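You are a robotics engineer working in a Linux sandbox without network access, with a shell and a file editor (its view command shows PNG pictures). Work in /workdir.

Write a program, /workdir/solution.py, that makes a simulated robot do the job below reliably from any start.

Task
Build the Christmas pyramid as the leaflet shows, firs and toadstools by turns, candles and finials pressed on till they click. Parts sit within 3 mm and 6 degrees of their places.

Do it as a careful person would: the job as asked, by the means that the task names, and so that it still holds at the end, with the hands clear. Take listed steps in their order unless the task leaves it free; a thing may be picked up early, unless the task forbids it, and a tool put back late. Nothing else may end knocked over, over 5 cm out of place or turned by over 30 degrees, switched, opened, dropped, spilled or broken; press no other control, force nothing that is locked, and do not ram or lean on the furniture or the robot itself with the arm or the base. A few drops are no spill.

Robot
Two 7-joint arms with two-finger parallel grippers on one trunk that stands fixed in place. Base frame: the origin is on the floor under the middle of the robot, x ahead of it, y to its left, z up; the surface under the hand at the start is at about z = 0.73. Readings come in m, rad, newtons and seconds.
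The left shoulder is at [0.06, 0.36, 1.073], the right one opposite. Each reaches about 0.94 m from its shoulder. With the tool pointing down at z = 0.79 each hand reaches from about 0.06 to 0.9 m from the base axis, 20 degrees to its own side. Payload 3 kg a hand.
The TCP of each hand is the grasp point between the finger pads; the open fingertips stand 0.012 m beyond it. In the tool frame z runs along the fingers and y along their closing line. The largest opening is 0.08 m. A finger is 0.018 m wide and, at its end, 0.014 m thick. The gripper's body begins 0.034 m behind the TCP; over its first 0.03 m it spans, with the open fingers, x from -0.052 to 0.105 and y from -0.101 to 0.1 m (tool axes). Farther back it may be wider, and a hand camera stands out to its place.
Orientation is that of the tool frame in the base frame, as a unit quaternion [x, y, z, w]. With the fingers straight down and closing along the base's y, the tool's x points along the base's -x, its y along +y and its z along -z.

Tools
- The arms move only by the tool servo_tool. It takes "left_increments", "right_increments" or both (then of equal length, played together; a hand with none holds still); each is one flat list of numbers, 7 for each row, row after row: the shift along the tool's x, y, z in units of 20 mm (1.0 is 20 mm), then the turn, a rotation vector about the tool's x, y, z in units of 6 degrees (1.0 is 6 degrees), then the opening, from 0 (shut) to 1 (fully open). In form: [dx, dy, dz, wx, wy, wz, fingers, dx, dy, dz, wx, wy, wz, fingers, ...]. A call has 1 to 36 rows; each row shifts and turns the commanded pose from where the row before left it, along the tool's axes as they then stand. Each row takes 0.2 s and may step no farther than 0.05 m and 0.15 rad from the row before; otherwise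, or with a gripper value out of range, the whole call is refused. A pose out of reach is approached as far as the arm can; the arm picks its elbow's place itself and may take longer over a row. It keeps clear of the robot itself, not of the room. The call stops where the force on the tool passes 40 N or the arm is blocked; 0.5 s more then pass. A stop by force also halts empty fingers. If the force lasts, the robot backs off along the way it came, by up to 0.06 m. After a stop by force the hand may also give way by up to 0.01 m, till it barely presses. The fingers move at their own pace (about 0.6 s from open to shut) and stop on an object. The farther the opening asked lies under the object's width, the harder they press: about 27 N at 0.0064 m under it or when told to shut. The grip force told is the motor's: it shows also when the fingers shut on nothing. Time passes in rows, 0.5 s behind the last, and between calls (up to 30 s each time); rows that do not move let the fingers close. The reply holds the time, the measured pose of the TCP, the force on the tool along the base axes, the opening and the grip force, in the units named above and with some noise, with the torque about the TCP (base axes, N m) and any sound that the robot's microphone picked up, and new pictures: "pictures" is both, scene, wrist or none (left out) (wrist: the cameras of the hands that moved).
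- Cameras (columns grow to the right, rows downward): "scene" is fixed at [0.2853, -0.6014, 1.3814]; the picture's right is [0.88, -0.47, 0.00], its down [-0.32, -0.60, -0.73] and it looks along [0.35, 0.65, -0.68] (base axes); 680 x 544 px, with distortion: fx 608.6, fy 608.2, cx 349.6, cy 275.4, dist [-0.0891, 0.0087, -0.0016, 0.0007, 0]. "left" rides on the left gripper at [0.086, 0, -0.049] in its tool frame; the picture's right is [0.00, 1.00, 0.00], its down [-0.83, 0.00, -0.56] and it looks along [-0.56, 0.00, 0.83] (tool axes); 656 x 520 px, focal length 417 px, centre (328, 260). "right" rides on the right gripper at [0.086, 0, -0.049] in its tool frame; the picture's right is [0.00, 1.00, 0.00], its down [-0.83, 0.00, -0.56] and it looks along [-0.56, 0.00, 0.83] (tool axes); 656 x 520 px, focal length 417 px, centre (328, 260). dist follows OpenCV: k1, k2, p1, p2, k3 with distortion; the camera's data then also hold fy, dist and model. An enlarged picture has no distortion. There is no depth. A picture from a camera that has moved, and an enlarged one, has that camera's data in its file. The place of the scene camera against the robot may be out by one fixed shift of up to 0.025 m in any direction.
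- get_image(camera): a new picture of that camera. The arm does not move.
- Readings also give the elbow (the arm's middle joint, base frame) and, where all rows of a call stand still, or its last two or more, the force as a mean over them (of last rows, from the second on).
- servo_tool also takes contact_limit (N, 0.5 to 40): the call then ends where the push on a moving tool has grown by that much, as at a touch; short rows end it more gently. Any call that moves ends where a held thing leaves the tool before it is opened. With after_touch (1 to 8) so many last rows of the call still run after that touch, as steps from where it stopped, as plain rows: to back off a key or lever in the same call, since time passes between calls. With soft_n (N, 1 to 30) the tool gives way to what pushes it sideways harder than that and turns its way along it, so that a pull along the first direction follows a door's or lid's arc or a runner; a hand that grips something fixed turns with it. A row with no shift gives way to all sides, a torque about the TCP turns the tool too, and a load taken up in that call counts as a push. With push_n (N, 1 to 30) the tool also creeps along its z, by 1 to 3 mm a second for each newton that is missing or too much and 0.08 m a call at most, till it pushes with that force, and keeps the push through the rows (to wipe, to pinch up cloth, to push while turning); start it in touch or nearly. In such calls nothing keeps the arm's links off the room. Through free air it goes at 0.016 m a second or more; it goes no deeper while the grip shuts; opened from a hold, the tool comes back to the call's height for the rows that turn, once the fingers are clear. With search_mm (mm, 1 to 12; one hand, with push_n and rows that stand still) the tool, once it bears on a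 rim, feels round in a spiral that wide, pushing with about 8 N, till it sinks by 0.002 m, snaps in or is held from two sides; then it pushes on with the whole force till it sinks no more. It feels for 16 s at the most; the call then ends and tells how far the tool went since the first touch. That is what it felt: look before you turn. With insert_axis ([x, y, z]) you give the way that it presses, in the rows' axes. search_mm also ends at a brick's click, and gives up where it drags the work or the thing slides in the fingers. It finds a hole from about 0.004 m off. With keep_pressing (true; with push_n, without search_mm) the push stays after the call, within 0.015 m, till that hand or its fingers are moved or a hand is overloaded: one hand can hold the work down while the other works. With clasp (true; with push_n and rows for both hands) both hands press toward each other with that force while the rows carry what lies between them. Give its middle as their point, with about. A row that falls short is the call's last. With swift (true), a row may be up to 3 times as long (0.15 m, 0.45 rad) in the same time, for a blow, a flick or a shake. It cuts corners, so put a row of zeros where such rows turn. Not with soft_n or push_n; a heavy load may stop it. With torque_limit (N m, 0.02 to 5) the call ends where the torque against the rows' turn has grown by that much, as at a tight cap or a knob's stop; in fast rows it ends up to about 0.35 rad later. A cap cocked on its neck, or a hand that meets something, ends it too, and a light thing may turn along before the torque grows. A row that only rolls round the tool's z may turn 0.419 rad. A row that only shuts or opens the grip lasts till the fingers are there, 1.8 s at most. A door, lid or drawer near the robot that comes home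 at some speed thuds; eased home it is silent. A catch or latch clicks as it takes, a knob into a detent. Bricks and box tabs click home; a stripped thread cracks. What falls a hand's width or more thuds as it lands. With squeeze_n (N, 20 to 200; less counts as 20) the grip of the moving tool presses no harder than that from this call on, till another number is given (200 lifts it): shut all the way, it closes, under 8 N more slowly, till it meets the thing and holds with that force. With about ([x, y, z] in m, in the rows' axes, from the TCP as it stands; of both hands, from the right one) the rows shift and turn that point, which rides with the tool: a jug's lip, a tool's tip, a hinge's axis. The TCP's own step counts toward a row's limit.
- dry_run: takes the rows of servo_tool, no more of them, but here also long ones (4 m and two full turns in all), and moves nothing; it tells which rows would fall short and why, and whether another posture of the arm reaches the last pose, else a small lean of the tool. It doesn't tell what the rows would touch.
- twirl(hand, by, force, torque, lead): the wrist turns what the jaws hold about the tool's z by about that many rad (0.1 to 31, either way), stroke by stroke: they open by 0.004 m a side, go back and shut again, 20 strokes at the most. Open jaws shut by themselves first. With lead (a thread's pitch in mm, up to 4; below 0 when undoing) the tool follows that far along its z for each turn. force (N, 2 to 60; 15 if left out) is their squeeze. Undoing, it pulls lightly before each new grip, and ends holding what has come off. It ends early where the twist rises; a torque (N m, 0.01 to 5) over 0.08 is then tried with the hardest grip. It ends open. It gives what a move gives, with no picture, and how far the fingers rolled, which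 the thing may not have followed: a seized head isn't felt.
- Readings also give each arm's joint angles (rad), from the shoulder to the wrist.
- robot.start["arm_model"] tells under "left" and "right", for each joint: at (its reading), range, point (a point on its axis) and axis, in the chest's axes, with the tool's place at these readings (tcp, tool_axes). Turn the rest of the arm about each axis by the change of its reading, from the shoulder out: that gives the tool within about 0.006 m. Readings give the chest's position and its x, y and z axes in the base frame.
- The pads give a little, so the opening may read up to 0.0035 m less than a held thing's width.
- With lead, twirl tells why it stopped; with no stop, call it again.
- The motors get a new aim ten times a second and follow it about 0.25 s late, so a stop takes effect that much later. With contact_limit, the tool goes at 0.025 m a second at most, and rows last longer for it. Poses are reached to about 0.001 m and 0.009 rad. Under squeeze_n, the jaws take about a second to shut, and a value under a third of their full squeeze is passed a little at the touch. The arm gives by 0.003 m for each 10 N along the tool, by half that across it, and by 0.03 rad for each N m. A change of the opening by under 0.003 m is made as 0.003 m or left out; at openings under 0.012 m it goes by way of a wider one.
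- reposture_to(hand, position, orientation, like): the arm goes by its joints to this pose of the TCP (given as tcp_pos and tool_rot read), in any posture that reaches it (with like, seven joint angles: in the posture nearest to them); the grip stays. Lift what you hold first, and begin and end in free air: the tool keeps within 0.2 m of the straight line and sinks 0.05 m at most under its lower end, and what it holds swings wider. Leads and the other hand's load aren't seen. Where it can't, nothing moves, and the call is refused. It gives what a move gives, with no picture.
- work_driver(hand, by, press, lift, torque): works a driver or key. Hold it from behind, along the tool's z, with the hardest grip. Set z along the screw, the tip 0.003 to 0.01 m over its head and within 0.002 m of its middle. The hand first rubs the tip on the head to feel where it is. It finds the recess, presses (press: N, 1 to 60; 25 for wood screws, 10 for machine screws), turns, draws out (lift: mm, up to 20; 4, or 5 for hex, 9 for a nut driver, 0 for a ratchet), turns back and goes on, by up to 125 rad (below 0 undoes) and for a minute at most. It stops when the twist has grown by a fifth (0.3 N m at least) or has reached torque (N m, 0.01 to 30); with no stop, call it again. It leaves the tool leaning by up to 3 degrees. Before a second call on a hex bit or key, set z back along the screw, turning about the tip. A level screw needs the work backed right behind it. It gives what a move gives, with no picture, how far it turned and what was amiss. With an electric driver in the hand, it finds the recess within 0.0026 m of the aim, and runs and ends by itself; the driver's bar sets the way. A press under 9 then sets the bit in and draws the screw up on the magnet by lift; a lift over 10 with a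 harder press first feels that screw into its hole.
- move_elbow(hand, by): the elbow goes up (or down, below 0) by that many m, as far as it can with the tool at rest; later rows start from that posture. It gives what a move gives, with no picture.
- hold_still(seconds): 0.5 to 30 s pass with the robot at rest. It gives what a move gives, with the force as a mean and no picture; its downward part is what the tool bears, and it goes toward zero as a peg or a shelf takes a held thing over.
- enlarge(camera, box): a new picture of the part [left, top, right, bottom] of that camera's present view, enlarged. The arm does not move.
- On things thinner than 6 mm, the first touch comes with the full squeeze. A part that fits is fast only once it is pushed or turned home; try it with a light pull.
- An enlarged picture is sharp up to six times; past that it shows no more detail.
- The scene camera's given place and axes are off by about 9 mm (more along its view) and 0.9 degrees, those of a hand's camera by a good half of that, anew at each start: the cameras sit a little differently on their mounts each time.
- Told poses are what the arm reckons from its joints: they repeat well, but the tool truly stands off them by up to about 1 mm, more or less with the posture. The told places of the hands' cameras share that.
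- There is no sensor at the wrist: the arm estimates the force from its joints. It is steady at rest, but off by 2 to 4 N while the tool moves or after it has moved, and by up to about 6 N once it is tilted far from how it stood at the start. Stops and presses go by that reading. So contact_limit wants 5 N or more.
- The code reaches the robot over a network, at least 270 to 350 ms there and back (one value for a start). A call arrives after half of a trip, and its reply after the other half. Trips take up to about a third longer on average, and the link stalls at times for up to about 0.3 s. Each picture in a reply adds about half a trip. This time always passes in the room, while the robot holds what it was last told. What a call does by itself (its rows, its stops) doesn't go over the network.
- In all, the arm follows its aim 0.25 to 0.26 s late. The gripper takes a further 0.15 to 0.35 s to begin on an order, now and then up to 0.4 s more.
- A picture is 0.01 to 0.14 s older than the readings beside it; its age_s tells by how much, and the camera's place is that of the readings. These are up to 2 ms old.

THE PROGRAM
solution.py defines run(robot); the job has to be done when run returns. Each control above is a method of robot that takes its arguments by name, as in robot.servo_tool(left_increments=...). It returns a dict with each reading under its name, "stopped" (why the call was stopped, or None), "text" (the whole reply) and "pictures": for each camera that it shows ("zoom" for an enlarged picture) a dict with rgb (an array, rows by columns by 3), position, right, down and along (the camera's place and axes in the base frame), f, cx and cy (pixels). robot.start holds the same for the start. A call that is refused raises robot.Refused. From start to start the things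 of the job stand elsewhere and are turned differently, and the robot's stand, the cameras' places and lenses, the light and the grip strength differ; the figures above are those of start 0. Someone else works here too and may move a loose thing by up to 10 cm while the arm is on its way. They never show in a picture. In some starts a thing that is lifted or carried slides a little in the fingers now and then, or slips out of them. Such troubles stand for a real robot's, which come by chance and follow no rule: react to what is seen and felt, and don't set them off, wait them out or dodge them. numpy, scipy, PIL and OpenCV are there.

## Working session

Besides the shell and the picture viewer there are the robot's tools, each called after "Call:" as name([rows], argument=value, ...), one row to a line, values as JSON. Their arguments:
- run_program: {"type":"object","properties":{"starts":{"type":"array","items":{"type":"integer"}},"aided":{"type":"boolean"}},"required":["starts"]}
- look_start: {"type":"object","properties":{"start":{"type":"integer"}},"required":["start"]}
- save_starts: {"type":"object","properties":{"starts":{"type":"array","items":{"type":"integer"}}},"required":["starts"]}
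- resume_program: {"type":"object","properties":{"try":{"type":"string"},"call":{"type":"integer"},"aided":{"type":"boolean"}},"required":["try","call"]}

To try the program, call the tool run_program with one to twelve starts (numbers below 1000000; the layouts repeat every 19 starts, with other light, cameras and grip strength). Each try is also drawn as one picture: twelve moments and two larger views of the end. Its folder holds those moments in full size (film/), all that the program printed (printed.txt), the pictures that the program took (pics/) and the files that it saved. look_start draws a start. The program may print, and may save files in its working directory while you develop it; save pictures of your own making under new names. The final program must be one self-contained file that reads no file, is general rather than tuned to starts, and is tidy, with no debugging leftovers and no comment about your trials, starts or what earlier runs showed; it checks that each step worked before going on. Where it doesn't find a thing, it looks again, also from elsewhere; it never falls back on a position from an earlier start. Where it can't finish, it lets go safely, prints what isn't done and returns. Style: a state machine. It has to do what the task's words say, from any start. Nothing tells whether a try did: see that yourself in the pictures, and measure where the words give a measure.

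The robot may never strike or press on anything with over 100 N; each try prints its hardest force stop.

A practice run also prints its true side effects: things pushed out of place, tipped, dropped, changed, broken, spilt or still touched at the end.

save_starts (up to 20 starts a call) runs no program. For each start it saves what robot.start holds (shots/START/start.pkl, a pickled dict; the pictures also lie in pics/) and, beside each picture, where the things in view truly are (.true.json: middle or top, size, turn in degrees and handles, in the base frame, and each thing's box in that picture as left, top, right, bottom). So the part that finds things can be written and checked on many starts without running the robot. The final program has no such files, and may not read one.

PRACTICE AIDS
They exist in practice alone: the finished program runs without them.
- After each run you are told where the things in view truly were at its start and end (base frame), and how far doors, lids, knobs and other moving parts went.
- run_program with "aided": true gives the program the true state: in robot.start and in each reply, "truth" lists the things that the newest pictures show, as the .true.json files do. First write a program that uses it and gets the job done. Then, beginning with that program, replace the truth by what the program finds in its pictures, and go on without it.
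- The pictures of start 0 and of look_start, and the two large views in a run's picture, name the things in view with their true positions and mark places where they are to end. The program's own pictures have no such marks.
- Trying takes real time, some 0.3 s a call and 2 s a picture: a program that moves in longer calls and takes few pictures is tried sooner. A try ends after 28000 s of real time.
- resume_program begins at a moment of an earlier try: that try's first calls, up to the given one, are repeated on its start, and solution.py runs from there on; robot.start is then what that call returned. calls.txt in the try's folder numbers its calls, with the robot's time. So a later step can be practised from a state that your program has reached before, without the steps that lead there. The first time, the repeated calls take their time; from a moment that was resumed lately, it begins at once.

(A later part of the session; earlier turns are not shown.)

Call:
run_program(starts=[0,12], aided=true)

```text
start 0: the program ran to its end; ended at 298 s after 107 calls; force stops 0; side effects: none; picture: runs/010_start0/film.png
truly, at the start (base frame, m): pyramid foot middle [0.605, 0.054, 0.752], turned 105.0 degrees; pyramid turntable middle [0.72, 0.29, 0.829], turned -90.0 degrees; little fir middle [0.626, 0.451, 0.758], turned 28.0 degrees; toadstool middle [0.62, 0.285, 0.761], turned -90.0 degrees; little fir middle [0.62, 0.335, 0.768], turned -90.0 degrees; toadstool middle [0.62, 0.235, 0.761], turned -90.0 degrees; cross beam middle [0.535, 0.275, 0.754], turned -80.0 degrees; turned pillar middle [0.61, -0.115, 0.814], turned -90.0 degrees; turned pillar middle [0.545, -0.115, 0.814], turned -90.0 degrees; vane wheel middle [0.703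, -0.225, 0.774], turned -90.0 degrees; red finial middle [0.53, -0.206, 0.749], turned 11.0 degrees; red finial middle [0.557, -0.348, 0.739], turned 114.0 degrees; pyramid candle middle [0.591, -0.17, 0.775], turned -90.0 degrees; pyramid candle middle [0.591, -0.214, 0.775], turned -90.0 degrees; pyramid candle middle [0.591, -0.258, 0.775], turned -90.0 degrees; pyramid candle middle [0.591, -0.302, 0.775], turned -90.0 degrees
truly, at the end (base frame, m): pyramid foot middle [0.605, 0.054, 0.752], turned 105.0 degrees; pyramid turntable middle [0.72, 0.29, 0.829], turned -90.0 degrees; little fir middle [0.626, 0.451, 0.758], turned 28.0 degrees; toadstool middle [0.62, 0.285, 0.761], turned -90.0 degrees; little fir middle [0.62, 0.335, 0.768], turned -90.0 degrees; toadstool middle [0.62, 0.235, 0.761], turned -90.0 degrees; cross beam middle [0.535, 0.275, 0.754], turned -80.0 degrees; turned pillar middle [0.61, -0.115, 0.814], turned -90.0 degrees; vane wheel middle [0.703, -0.225, 0.774], turned -90.0 degrees; red finial middle [0.53, -0.206, 0.749], turned 11.0 degrees; red finial middle [0.557, -0.348, 0.739], turned 114.0 degrees; pyramid candle middle [0.591, -0.17, 0.775], turned -90.0 degrees; pyramid candle middle [0.591, -0.214, 0.775], turned -90.0 degrees; pyramid candle middle [0.591, -0.258, 0.775], turned -90.0 degrees; pyramid candle middle [0.591, -0.302, 0.775], turned -90.0 degrees
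Not found: foot, leaflet
Not done: 1 foot, 1 turntable, 2 fir, 2 toadstool, 2 pillar, 4 candle, 1 beam, 2 finial, 1 vane wheel
sim 298 real 377 cpu 180 calls 107 views 52 troubles 0

start 12: the program ran to its end; ended at 898 s after 371 calls; force stops 0; side effects: none; picture: runs/010_start12/film.png
truly, at the start (base frame, m): pyramid foot middle [0.723, 0.121, 0.752], turned -87.0 degrees; pyramid turntable middle [0.82, 0.405, 0.829], turned 95.0 degrees; little fir middle [0.746, 0.499, 0.758], turned 177.0 degrees; toadstool middle [0.72, 0.293, 0.761], turned -176.0 degrees; little fir middle [0.67, 0.385, 0.768], turned -90.0 degrees; toadstool middle [0.789, 0.254, 0.761], turned 157.0 degrees; cross beam middle [0.608, 0.375, 0.754], turned 93.0 degrees; turned pillar middle [0.656, -0.058, 0.814], turned -92.0 degrees; turned pillar middle [0.591, -0.056, 0.814], turned -92.0 degrees; vane wheel middle [0.746, -0.171, 0.774], turned -92.0 degrees; red finial middle [0.597, -0.106, 0.749], turned -88.0 degrees; red finial middle [0.578, -0.322, 0.739], turned -40.0 degrees; pyramid candle middle [0.636, -0.113, 0.775], turned -92.0 degrees; pyramid candle middle [0.635, -0.157, 0.775], turned -92.0 degrees; pyramid candle middle [0.634, -0.201, 0.775], turned -92.0 degrees; pyramid candle middle [0.632, -0.245, 0.775], turned -92.0 degrees
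truly, at the end (base frame, m): pyramid foot middle [0.631, 0.097, 0.752], turned -5.0 degrees; pyramid turntable middle [0.631, 0.097, 0.843], turned 48.0 degrees; little fir middle [0.666, 0.098, 0.81], turned 74.0 degrees; toadstool middle [0.63, 0.132, 0.803], turned -167.0 degrees; little fir middle [0.596, 0.095, 0.81], turned 3.0 degrees; toadstool middle [0.633, 0.062, 0.804], turned 176.0 degrees; cross beam middle [0.608, 0.375, 0.754], turned 93.0 degrees; turned pillar middle [0.702, 0.091, 0.828], turned -86.0 degrees; turned pillar middle [0.559, 0.102, 0.828], turned -85.0 degrees; vane wheel middle [0.748, -0.171, 0.774], turned -92.0 degrees; red finial middle [0.597, -0.106, 0.749], turned -178.0 degrees; red finial middle [0.578, -0.322, 0.739], turned -40.0 degrees; pyramid candle middle [0.581, 0.155, 0.791], turned -86.0 degrees; pyramid candle middle [0.689, 0.146, 0.792], turned 57.0 degrees; pyramid candle middle [0.573, 0.047, 0.791], turned -88.0 degrees; pyramid candle middle [0.68, 0.039, 0.791], turned -11.0 degrees
approach: the turntable is not where it was
check: the candle is not home: 1.0 mm and 1.8 degrees off
check: the candle is not home: 1.2 mm and 1.7 degrees off
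check: the candle is not home: 0.8 mm and 1.5 degrees off
approach: the candle is not where it was
approach: the candle lies 7 mm and 4 degrees off
aim: as the candle sits in the fingers, the hand cannot bring it home
insert: the candle stops 11 mm short of its place
aim: the pyramid does not show as expected
aim: the pyramid does not show as expected
aim: the pyramid does not show as expected
aim: the pyramid does not show as expected
aim: the pyramid does not show as expected
check: the candle is not home: 1.2 mm and 2.8 degrees off
approach: the candle lies 2 mm and 14 degrees off
approach: the candle is not where it was
approach: the candle is not where it was
approach: the candle is not where it was
approach: the candle is not where it was
approach: the candle is not where it was
approach: the pillar is not where it was
approach: the pillar is not where it was
approach: the pillar is not where it was
approach: the pillar is not where it was
Not done: 1 pillar, 4 candle, 1 beam, 2 finial, 1 vane wheel
sim 898 real 1036 cpu 237 calls 371 views 137 troubles 24
```

```bash
cd /workdir && grep -v "swing" runs/010_start12/log.txt | sed -n 1,150p | cut -c1-170
```

```text
ORIENT t=0 call 0 view 2
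SURVEY t=0 call 0 view 2
     foot 0.59 [723.3 121.  730. ] axis [ 0.  0. 10.] err [0.3 0.  0. ] tilt 0/0 z0 0
     turntable 0.78 [821.8 404.  740. ] axis [ 0.  0. 10.] err [ 1.8 -1.   0. ] tilt 0/0 z0 10
     vane wheel 0.92 [ 747.  -169.1  750. ] axis [ 0.  0. 10.] err [1.  1.9 0.5] tilt 0/0 z0 20
     beam 0.82 [610.6 374.6 748. ] axis [ 0.  0. 10.] err [ 2.6 -0.4  0. ] tilt 0/0 z0 18
     pillar 0.81 [592.3 -55.1 741. ] axis [ 0.  0. 10.] err [1.3 0.9 0.5] tilt 0/0 z0 11
     pillar 0.80 [657.3 -56.5 741. ] axis [ 0.  0. 10.] err [1.3 1.5 0.5] tilt 0/0 z0 11
     toadstool 0.96 [722.2 291.7 740. ] axis [ 0.  0. 10.] err [ 2.2 -1.3  0.5] tilt 0/0 z0 10
     toadstool 0.79 [789.7 252.9 740. ] axis [ 0.  0. 10.] err [ 0.7 -1.1  0.5] tilt 0/0 z0 10
     candle 0.83 [ 636.6 -111.3  740. ] axis [ 0.  0. 10.] err [0.6 1.7 0. ] tilt 0/0 z0 10
     candle 0.75 [ 635.4 -155.6  740. ] axis [ 0.  0. 10.] err [0.4 1.4 0. ] tilt 0/0 z0 10
     candle 0.84 [ 632.8 -242.6  740. ] axis [ 0.  0. 10.] err [0.8 2.4 0. ] tilt 0/0 z0 10
     candle 0.84 [ 634. -199.  740.] axis [ 0.  0. 10.] err [0. 2. 0.] tilt 0/0 z0 10
     fir 0.88 [672.8 384.3 740. ] axis [ 0.  0. 10.] err [ 2.8 -0.7  0. ] tilt 0/0 z0 10
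     fir 0.91 [748.3 497.7 730. ] axis [ 0.  0. 10.] err [ 2.3 -1.3  0. ] tilt 0/0 z0 0
     finial 0.94 [597.3 -92.7 750.7] axis [  0.5 -10.   -0.4] err [0.8 1.8 1.3] tilt 92/90 z0 10
     finial 0.84 [ 567.2 -319.9  742.6] axis [ 9.7 -0.2 -2.5] err [0.4 1.9 0.7] tilt 105/104 z0 -4
   cpu 68.6
CHOOSE t=42 call 22 view 12
SEARCH t=42 call 22 view 12
    confirm foot v[13, 14, 15, 16, 17, 18, 19, 20, 21, 22] score 0.58 moved [-0.3  0.5  1.8]
    confirm turntable v[13, 14, 15, 16, 17, 18, 19, 20, 21, 22] score 0.79 moved [-1.3  0.6  1.2]
    confirm vane wheel v[13, 14, 15, 16, 17, 18, 19, 20, 21, 22] score 0.94 moved [ 0.2 -0.   0. ]
    confirm beam v[13, 14, 15, 16, 17, 18, 19, 20, 21, 22] score 0.88 moved [-0.3  0.1  1. ]
    confirm pillar v[13, 14, 15, 16, 17, 18, 19, 20, 21, 22] score 0.80 moved [ 0.1 -0.1  0.3]
    confirm pillar v[13, 14, 15, 16, 17, 18, 19, 20, 21, 22] score 0.77 moved [ 0.4  0.2 -1. ]
    confirm toadstool v[13, 14, 15, 16, 17, 18, 19, 20, 21, 22] score 0.63 moved [ 0.1  0.4 -0.1]
    confirm toadstool v[13, 14, 15, 16, 17, 18, 19, 20, 21, 22] score 0.66 moved [1.3 0.1 0.5]
    confirm candle v[13, 14, 15, 16, 17, 18, 19, 20, 21, 22] score 0.76 moved [ 0.1 -0.1  0.2]
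    confirm candle v[13, 14, 15, 16, 17, 18, 19, 20, 21, 22] score 0.77 moved [ 0.1 -0.1  0.1]
    confirm candle v[13, 14, 15, 16, 17, 18, 19, 20, 21, 22] score 0.83 moved [ 0.1 -0.1  1.5]
    confirm candle v[13, 14, 15, 16, 17, 18, 19, 20, 21, 22] score 0.82 moved [ 0.3 -0.3  1.6]
    confirm fir v[13, 14, 15, 16, 17, 18, 19, 20, 21, 22] score 0.86 moved [-0.2  0.2 -0.1]
    confirm fir v[13, 14, 15, 16, 17, 18, 19, 20, 21, 22] score 0.90 moved [-1.7 -0.   2.6]
    confirm finial v[13, 14, 15, 16, 17, 18, 19, 20, 21, 22] score 0.94 moved [ 0.3 -0.  -0. ]
    confirm finial v[13, 14, 15, 16, 17, 18, 19, 20, 21, 22] score 0.88 moved [ 0.2 -0.2 -0.3]
     foot 0.59 [723.  121.6 730. ] axis [ 0.  0. 10.] err [-0.   0.6  0. ] tilt 0/0 z0 0
     turntable 0.78 [820.3 404.6 740. ] axis [ 0.  0. 10.] err [ 0.3 -0.4  0. ] tilt 0/0 z0 10
     vane wheel 0.92 [ 747.2 -169.2  750. ] axis [ 0.  0. 10.] err [1.2 1.8 0.5] tilt 0/0 z0 20
     beam 0.82 [610.7 374.6 749.1] axis [-0.7  0.1 10. ] err [ 2.3 -0.3  1. ] tilt 4/0 z0 18
     pillar 0.81 [592.4 -55.2 741. ] axis [ 0.  0. 10.] err [1.4 0.8 0.5] tilt 0/0 z0 11
     pillar 0.80 [657.7 -56.3 741. ] axis [ 0.  0. 10.] err [1.7 1.7 0.5] tilt 0/0 z0 11
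     toadstool 0.96 [722.5 292.  740. ] axis [ 0.  0. 10.] err [ 2.5 -1.   0.5] tilt 0/0 z0 10
     toadstool 0.79 [791.  252.7 740. ] axis [ 0.  0. 10.] err [ 2.  -1.3  0.5] tilt 0/0 z0 10
     candle 0.83 [ 636.7 -111.4  740. ] axis [ 0.  0. 10.] err [0.7 1.6 0. ] tilt 0/0 z0 10
     candle 0.75 [ 635.5 -155.6  740. ] axis [ 0.  0. 10.] err [0.5 1.4 0. ] tilt 0/0 z0 10
     candle 0.84 [ 632.9 -242.8  740. ] axis [ 0.  0. 10.] err [0.9 2.2 0. ] tilt 0/0 z0 10
     candle 0.84 [ 634.3 -199.3  740. ] axis [ 0.  0. 10.] err [0.3 1.7 0. ] tilt 0/0 z0 10
     fir 0.88 [672.6 384.4 740. ] axis [ 0.  0. 10.] err [ 2.6 -0.6  0. ] tilt 0/0 z0 10
     fir 0.91 [746.6 497.7 730. ] axis [ 0.  0. 10.] err [ 0.6 -1.3  0. ] tilt 0/0 z0 0
     finial 0.94 [597.5 -92.7 750.8] axis [  0.5 -10.   -0.5] err [1.1 1.8 1.2] tilt 93/90 z0 10
     finial 0.84 [ 567.5 -320.2  742.4] axis [ 9.6 -0.1 -2.6] err [0.6 1.7 0.4] tilt 105/104 z0 -4
     leaflet 0.66 [902.6  95.6 731.8] axis [-0.9  0.3 10. ] 
   cpu 7.8
CHOOSE t=103 call 43 view 22
  plan foot left cost 0.3 twist 0 spot tilts 0/0 low at [ 0.  0. 38.] open 28
APPROACH t=103 call 43 view 22
   #46 servo l rows 1 lim None -> z 88.0 F [-1.0, 1.3, 0.0] open 27.7  
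    confirm foot v[23] score 0.76 moved [ 1.1 -2.5  0.5]
   foot err [ 1.1 -1.9  0.5] tilt 0/0 z0 0
GRIP t=119 call 46 view 23
   #47 servo l rows 11 lim 8 -> z 37.7 F [-0.2, 1.7, 0.3] open 27.7  
   #48 servo l rows 1 lim None -> z 37.9 F [-1.2, 1.5, 0.2] open 15.1  
LIFT t=124 call 48 view 23
   #49 servo l rows 6 lim None -> z 87.8 F [-0.3, 1.5, -6.1] open 15.1  
CONVEY t=126 call 49 view 23
AIM t=129 call 50 view 23
   #51 servo l rows 1 lim None -> z 87.5 F [0.4, -0.5, -5.6] open 15.1  
    refit v24 q 0.77 [-0.2  0.   0.2] [-0.1 -0.   0. ] err [ 2.3 -0.9  0.2] tilt 0/0 z0 50
INSERT t=130 call 51 view 24
    height 50.2
   #52 servo l rows 18 lim 8 -> z 37.7 F [-3.6, 1.8, 0.2] open 15.1  
    height 0.4
RELEASE t=135 call 52 view 24
   #53 servo l rows 1 lim None -> z 37.7 F [-1.3, 0.5, -1.1] open 24.1  
   #54 servo l rows 7 lim None -> z 87.8 F [-0.3, 1.2, -0.3] open 24.1  
CHECK t=139 call 54 view 25
    refit v25 q 0.91 [ 0.  -0.  -0.3] [0.  0.  0.4] err [ 1.9 -1.   0.3] tilt 0/0 z0 0
   foot err [ 1.9 -1.   0. ] tilt 0/0 z0 0
CHOOSE t=139 call 54 view 25
  plan turntable left cost 0.2 twist 0 slot tilts 0/0 low at [  0.   0. 157.] open 18
APPROACH t=139 call 54 view 25
   #57 servo l rows 1 lim None -> z 223.7 F [-0.4, 0.4, -1.6] open 18.3  
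    confirm turntable v[26] score 0.02 moved [ 0.3  2.1 -0.7]
  TROUBLE the turntable is not where it was
RECOVER t=146 call 57 view 26
CHOOSE t=146 call 57 view 26
SEARCH t=146 call 57 view 26
   #58 servo l rows 1 lim None -> z 223.7 F [-0.4, 0.5, -1.6] open 80.0  
    confirm toadstool v[27, 28, 29] score 0.95 moved [-0.2  1.8  2.5]
    confirm toadstool v[27, 28, 29] score 0.95 moved [-0.4  2.   2.1]
    confirm fir v[27, 28, 29] score 0.83 moved [0.4 0.4 2.4]
    confirm fir v[27, 28, 29] score 0.68 moved [ 2.1 -0.4  2.6]
     foot 0.59 [639.9  90.  730. ] axis [ 0.  0. 10.] err [ 1.9 -1.   0. ] tilt 0/0 z0 0
     vane wheel 0.92 [ 747.2 -169.2  750. ] axis [ 0.  0. 10.] err [1.2 1.8 0.5] tilt 0/0 z0 20
     beam 0.82 [610.7 374.6 749.1] axis [-0.7  0.1 10. ] err [ 2.3 -0.3  1. ] tilt 4/0 z0 18
     pillar 0.81 [592.4 -55.2 741. ] axis [ 0.  0. 10.] err [1.4 0.8 0.5] tilt 0/0 z0 11
     pillar 0.80 [657.7 -56.3 741. ] axis [ 0.  0. 10.] err [1.7 1.7 0.5] tilt 0/0 z0 11
     toadstool 0.96 [722.3 293.8 740. ] axis [ 0.  0. 10.] err [2.3 0.8 0.5] tilt 0/0 z0 10
     toadstool 0.79 [790.6 254.8 740. ] axis [ 0.  0. 10.] err [1.6 0.8 0.5] tilt 0/0 z0 10
     candle 0.83 [ 636.7 -111.4  740. ] axis [ 0.  0. 10.] err [0.7 1.6 0. ] tilt 0/0 z0 10
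     candle 0.75 [ 635.5 -155.6  740. ] axis [ 0.  0. 10.] err [0.5 1.4 0. ] tilt 0/0 z0 10
     candle 0.84 [ 632.9 -242.8  740. ] axis [ 0.  0. 10.] err [0.9 2.2 0. ] tilt 0/0 z0 10
     candle 0.84 [ 634.3 -199.3  740. ] axis [ 0.  0. 10.] err [0.3 1.7 0. ] tilt 0/0 z0 10
     fir 0.88 [673.  384.8 740. ] axis [ 0.  0. 10.] err [ 3.  -0.2  0. ] tilt 0/0 z0 10
     fir 0.91 [748.6 497.4 730. ] axis [ 0.  0. 10.] err [ 2.6 -1.6  0. ] tilt 0/0 z0 0
     finial 0.94 [597.5 -92.7 750.8] axis [  0.5 -10.   -0.5] err [1.1 1.8 1.2] tilt 93/90 z0 10
     finial 0.84 [ 567.5 -320.2  742.4] axis [ 9.6 -0.1 -2.6] err [0.6 1.7 0.4] tilt 105/104 z0 -4
     leaflet 0.66 [902.6  95.6 731.8] axis [-0.9  0.3 10. ] 
     turntable 0.79 [738.1 403.8 741.9] axis [3.1 2.3 9.2] err [ 2.1 -1.   2. ] tilt 23/23 z0 -19
   cpu 4.6
CHOOSE t=157 call 64 view 29
  plan turntable left cost 0.2 twist 0 slot tilts 8/15 low at [ -0.8   0.  156.9] open 18
APPROACH t=157 call 64 view 29
   #66 servo l rows 1 lim None -> z 211.9 F [-1.5, 2.1, -0.6] open 18.5  
    confirm turntable v[30] score 0.83 moved [ 0.2  0.8 -1.5]
   turntable err [ 2.5 -0.1  0.4] tilt 23/23 z0 -19
GRIP t=167 call 66 view 30
   #67 servo l rows 13 lim 8 -> z 155.3 F [0.5, 0.0, -0.8] open 18.5  
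   #68 servo l rows 1 lim None -> z 154.3 F [0.5, 0.0, 0.8] open 6.1  
LIFT t=172 call 68 view 30
   #69 servo l rows 8 lim None -> z 209.2 F [-0.8, 0.6, -2.3] open 6.1  
CONVEY t=175 call 69 view 30
AIM t=177 call 70 view 30
   #71 servo l rows 1 lim None -> z 237.2 F [1.1, 1.5, -0.1] open 6.1  
    refit v31 q 0.91 [-0.3  0.   0.1] [-0.  -0.   0.1] err [ 2.9 -0.4  0.9] tilt 0/0 z0 80
    sight v31 True q 0.93 [-0.2  0.1  1.3] err [ 1.7 -0.9  1.3] tilt 0/0 z0 0
   #72 servo l rows 7 lim 8 -> z 205.9 F [-0.2, 1.7, -0.8] open 6.1  
    refit v32 q 0.88 [-0.1 -0.  -0.1] [-0.  0. -0.] err [ 2.8 -1.   0.9] tilt 0/0 z0 49
    sight v32 True q 0.87 [ 0.2 -0.2  0.3] err [ 1.9 -1.   1.6] tilt 0/0 z0 0
INSERT t=181 call 72 view 32
    height 24.3
   #73 servo l rows 11 lim 8 -> z 180.8 F [-0.9, 1.4, 0.2] open 6.1  
    height -0.8
RELEASE t=184 call 73 view 32
   #74 servo l rows 1 lim None -> z 179.7 F [-1.4, 2.3, 0.0] open 14.1  
   #75 servo l rows 8 lim None -> z 236.9 F [-0.7, 1.6, -0.7] open 14.1  
CHECK t=188 call 75 view 33
    sight v33 True q 0.91 [ 0.1  0.8 -0.8] err [ 2.  -0.3  0.8] tilt 0/0 z0 0
    refit v33 q 0.91 [-0.9  0.1  1. ] [0.  0.1 0. ] err [ 2.8 -0.2  0.1] tilt 0/0 z0 24
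   turntable err [ 2.8 -0.2  0.1] tilt 0/0 z0 24
   off slot [ 0.6  0.1 -0.7]
CHOOSE t=188 call 75 view 33
  plan fir left cost 1.3 twist 0 slot tilts 30/30 low at [-1.5  0.  23.6] open 37
APPROACH t=188 call 75 view 33
   #78 servo l rows 1 lim None -> z 90.9 F [0.1, 1.0, 0.4] open 37.0  
    confirm fir v[34] score 0.95 moved [-0.7 -0.4  1. ]
   fir err [ 1.9 -2.   1. ] tilt 0/0 z0 0
GRIP t=197 call 78 view 34
```

```bash
cd /workdir && ls && wc -l src/*.py && cat mk.py && cat dev/hook.py
```

```text
dev
mk.py
pics
runs
shots
solution.py
src
start0
view
   273 src/a_geom.py
   116 src/b_parts.py
   325 src/c_fit.py
   384 src/d_find.py
   137 src/e_arm.py
   302 src/f_plan.py
    82 src/g_hand.py
   385 src/h_job.py
  2004 total
# usage: mk.py final | dev [stop_after] [run_dir snapshot]
import sys,pickle,base64,glob
src=''.join(open('/workdir/src/'+f+'.py').read() for f in('a_geom','b_parts','c_fit','d_find','e_arm','f_plan','g_hand','h_job'))
if sys.argv[1]=='dev':
    src=src.replace('''            print(f"The {thing.kind.name} is in place.")\n''','')+open('/workdir/dev/hook.py').read()+'STOP_AFTER=%d\n'%int((sys.argv[2:] or [0])[0])
    if len(sys.argv)>3:
        d=dict(ground=pickle.load(open(sys.argv[3]+'/ground.pkl','rb')),snap=pickle.load(open(glob.glob(sys.argv[3]+'/s%03d_choose.pkl'%int(sys.argv[4]))[0],'rb')))
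        src+='import base64\nRESUME=pickle.loads(base64.b64decode(%r))\n'%base64.b64encode(pickle.dumps(d))
    else: src+='RESUME=None\n'
open('/workdir/solution.py','w').write(src); compile(src,'s','exec')


# ---- development hooks (not part of the final program)
import pickle, time, os, zlib, traceback
LOG=open('log.txt','w'); NV=[0]; TRUTH={}; JOB=[None]
np.set_printoptions(precision=1,suppress=True,linewidth=200)
def log(*a): print(*a,file=LOG,flush=True)
class Spy:
    def __init__(s,r): s.r=r; s.start=r.start; s.Refused=r.Refused; s.n=0; s.t=0; s.truth=r.start.get('truth')
    def __getattr__(s,name):
        f=getattr(s.r,name)
        def g(**k):
            try: r=f(**k)
            except s.Refused as e: s.n+=1; log('   REFUSED',name,e); raise
            s.n+=1; s.t=r.get('t',s.t)
            if r.get('truth'): s.truth=r['truth']
            h=k.get('hand') or ('left' if 'left_increments' in k else 'right')
            if name=='servo_tool':
                extra=[l for l in r['text'].split('\n') if not l.startswith(('t:','left','right','chest','truth','stopped'))]
                log('   #%d servo %s rows %d lim %s -> z %.1f F %s open %.1f'%(s.n,h[0],len(k[h+'_increments'])//7,k.get('contact_limit'),r[h+'_tcp_pos'][2]*1e3-730,r[h+'_force'],r[h+'_opening']*1e3),r.get('stopped') or '',extra or '')
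            elif name=='reposture_to': log('   #%d swing %s'%(s.n,h[0]),np.array(r[h+'_tcp_pos'])*1e3,'qerr %.2f'%np.abs(np.array(k['like'])-r[h+'_joint angles']).max(),'open %.1f'%(r[h+'_opening']*1e3),r.get('stopped') or '')
            return r
        return g
_vinit=View.__init__
def vinit(self,picture,opening,mount=np.eye(4),cast=None):
    _vinit(self,picture,opening,mount,cast); NV[0]+=1; self.n=NV[0]; j=JOB[0]
    if j:
        pic=dict(picture); pic['rgb']=cv2.imencode('.png',np.asarray(picture['rgb']),[cv2.IMWRITE_PNG_COMPRESSION,1])[1]
        pickle.dump(dict(pic=pic,opening=opening,mount=mount,cast=cast,truth=j.robot.truth,call=j.robot.n),open('v%03d.pkl'%self.n,'wb'))
View.__init__=vinit
KN={'pyramid foot':FOOT,'pyramid turntable':TURNTABLE,'little fir':FIR,'toadstool':TOADSTOOL,'cross beam':BEAM,'turned pillar':PILLAR,'vane wheel':VANE,'red finial':FINIAL,'pyramid candle':CANDLE}
def err(t):
    c=apply(t.pose,t.kind.middle); tt=[x for x in JOB[0].robot.truth or () if KN.get(x['name']) is t.kind]
    if not tt: return ''
    x=min(tt,key=lambda x:norm(c-x['centre'])); return 'err %s tilt %.0f/%d z0 %.0f'%((c-x['centre'])*1e3,angle_between(UP,t.pose[:3,2])/DEG,x['tilt'],x['foot_top_z'][0]*1e3-730)
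def snap(j):
    sc=j.scene
    return dict(things=[(t.kind.name,t.pose,t in sc.built,t.slot and (sc.things.index(t.slot.holder),t.slot.point,t.slot.number)) for t in sc.things],built=[sc.things.index(t) for t in sc.built],
        hands=[(h.joints,h.mount,h.cast,h.grasp,h.load and h.load in sc.things and sc.things.index(h.load),h.width,h.jaws) for h in j.hands],middle=j.middle,hand=j.hands.index(j.hand),view=NV[0],call=j.robot.n)
def wrap_state(name):
    f=getattr(Job,name)
    def g(self):
        t0=time.process_time(); log('%s t=%.0f call %d view %d'%(name.upper(),self.robot.t,self.robot.n,NV[0]))
        if self.scene and self.scene.things: pickle.dump(snap(self),open('s%03d_%s.pkl'%(self.robot.n,name),'wb'))
        try: r=f(self)
        except Trouble as e: log('  TROUBLE',e); raise
        if name=='survey': g_=self.scene.ground; pickle.dump(zlib.compress(pickle.dumps(g_.__dict__)),open('ground.pkl','wb'))
        if name in('survey','search'):
            for t in self.scene.things: log('    ',t.kind.name,'%.2f'%t.score,t.pose[:3,3]*1e3,'axis',t.pose[:3,2]*10,err(t))
        if name=='choose' and self.carry and r in(self.approach,self.convey):
            c=self.carry; log('  plan',c.thing.kind.name,c.pick.hand.name,'cost %.1f'%c.cost,'twist %.0f'%(c.twist/DEG),'slot' if c.goal.slot else 'spot','tilts %.0f/%.0f'%(angle_between(-UP,c.pick.tool[:3,2])/DEG,angle_between(-UP,c.place.tool[:3,2])/DEG),'up' if c.place.tool[2,0]>0 else 'low','at',c.pick.grasp.tool[:3,3]*1e3,'open %.0f'%(c.pick.opening*1e3))
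        if name in('approach','check'): log('  ',self.carry.thing.kind.name,err(self.carry.thing))
        if name=='check' and self.carry.goal.slot: t=self.carry.thing; log('   off slot',(t.pose[:3,3]-self.carry.goal.slot.pose[:3,3])*1e3)
        if time.process_time()-t0>2: log('   cpu %.1f'%(time.process_time()-t0))
        return r
    g.__name__=name; setattr(Job,name,g)
for _n in 'orient survey search choose approach grip twist lift convey aim insert release check recover inspect give_up finish'.split():
    if hasattr(Job,_n): wrap_state(_n)
_refit=refit
def refit(thing,view,*a,**k):
    p0=thing.pose; q=_refit(thing,view,*a,**k); d=inverse(view.tool)@thing.pose@inverse(p0)@view.tool
    log('    refit v%d q %.2f'%(view.n,q),d[:3,3]*1e3,rotvec(d[:3,:3])/DEG,err(thing)); return q
_sight=Scene.sight
def sight(self,view):
    p0=self.built[0].pose; r=_sight(self,view); f=self.built[0]
    log('    sight v%d %s q %.2f'%(view.n,r,LASTFIT[0].quality(*self.built)),(f.pose[:3,3]-p0[:3,3])*1e3,err(f),*['tt lean %s yaw %.0f'%(t.pose[:2,2]*178,yaw_of(t.pose)/DEG) for t in self.placed(TURNTABLE)]); return r
Scene.sight=sight
LASTFIT=[None]; _finit=Fit.__init__
def finit(self,*a,**k): _finit(self,*a,**k); LASTFIT[0]=self
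Fit.__init__=finit
_confirm=Search.confirm
def confirm(self,start,rough=False):
    t=_confirm(self,start,rough)
    if not rough: log('    confirm %s v%s score %.2f moved'%(t.kind.name,[v.n for v in self.views],t.score),(t.heart-apply(start,t.kind.heart))*1e3)
    return t
Search.confirm=confirm
_height=Job.height
def height(self): h=_height(self); log('    height %.1f'%(h*1e3)); return h
Job.height=height
def run(robot):
    j=Job(Spy(robot)); JOB[0]=j; t0=time.time()
    if RESUME:
        j.scene=Scene(Ground.__new__(Ground)); j.scene.ground.__dict__=pickle.loads(zlib.decompress(RESUME['ground'])); j.planner=Planner(j.scene,j.hands); S=RESUME['snap']
        K={k.name:k for k in Scene.KINDS}; j.scene.things=[Thing(K[n],p) for n,p,_,_ in S['things']]; j.scene.built=[j.scene.things[i] for i in S['built']]
        for t,(_,_,_,sl) in zip(j.scene.things,S['things']): t.slot=sl and Slot(j.scene.things[sl[0]],sl[1]/MM,sl[2])
        for h,(_,m,c,g,l,w,jw) in zip(j.hands,S['hands']): h.mount,h.cast,h.grasp,h.width,h.jaws,h.view=m,c,g,w,jw,None; h.load=None if l is None else j.scene.things[l]
        j.middle=S['middle']; j.hand=j.hands[S['hand']]; j.orient=j.choose
    if STOP_AFTER:
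        ch=j.choose
        def choose():
            return None if len(j.scene.built)>=STOP_AFTER else ch()
        j.choose=choose
        if RESUME: j.orient=choose
    try: j.run()
    except Exception: log(traceback.format_exc()); print(traceback.format_exc()[-700:])
    print('sim %.0f real %.0f cpu %.0f calls %d views %d troubles %d'%(j.robot.t,time.time()-t0,time.process_time(),j.robot.n,NV[0],j.troubles))
```

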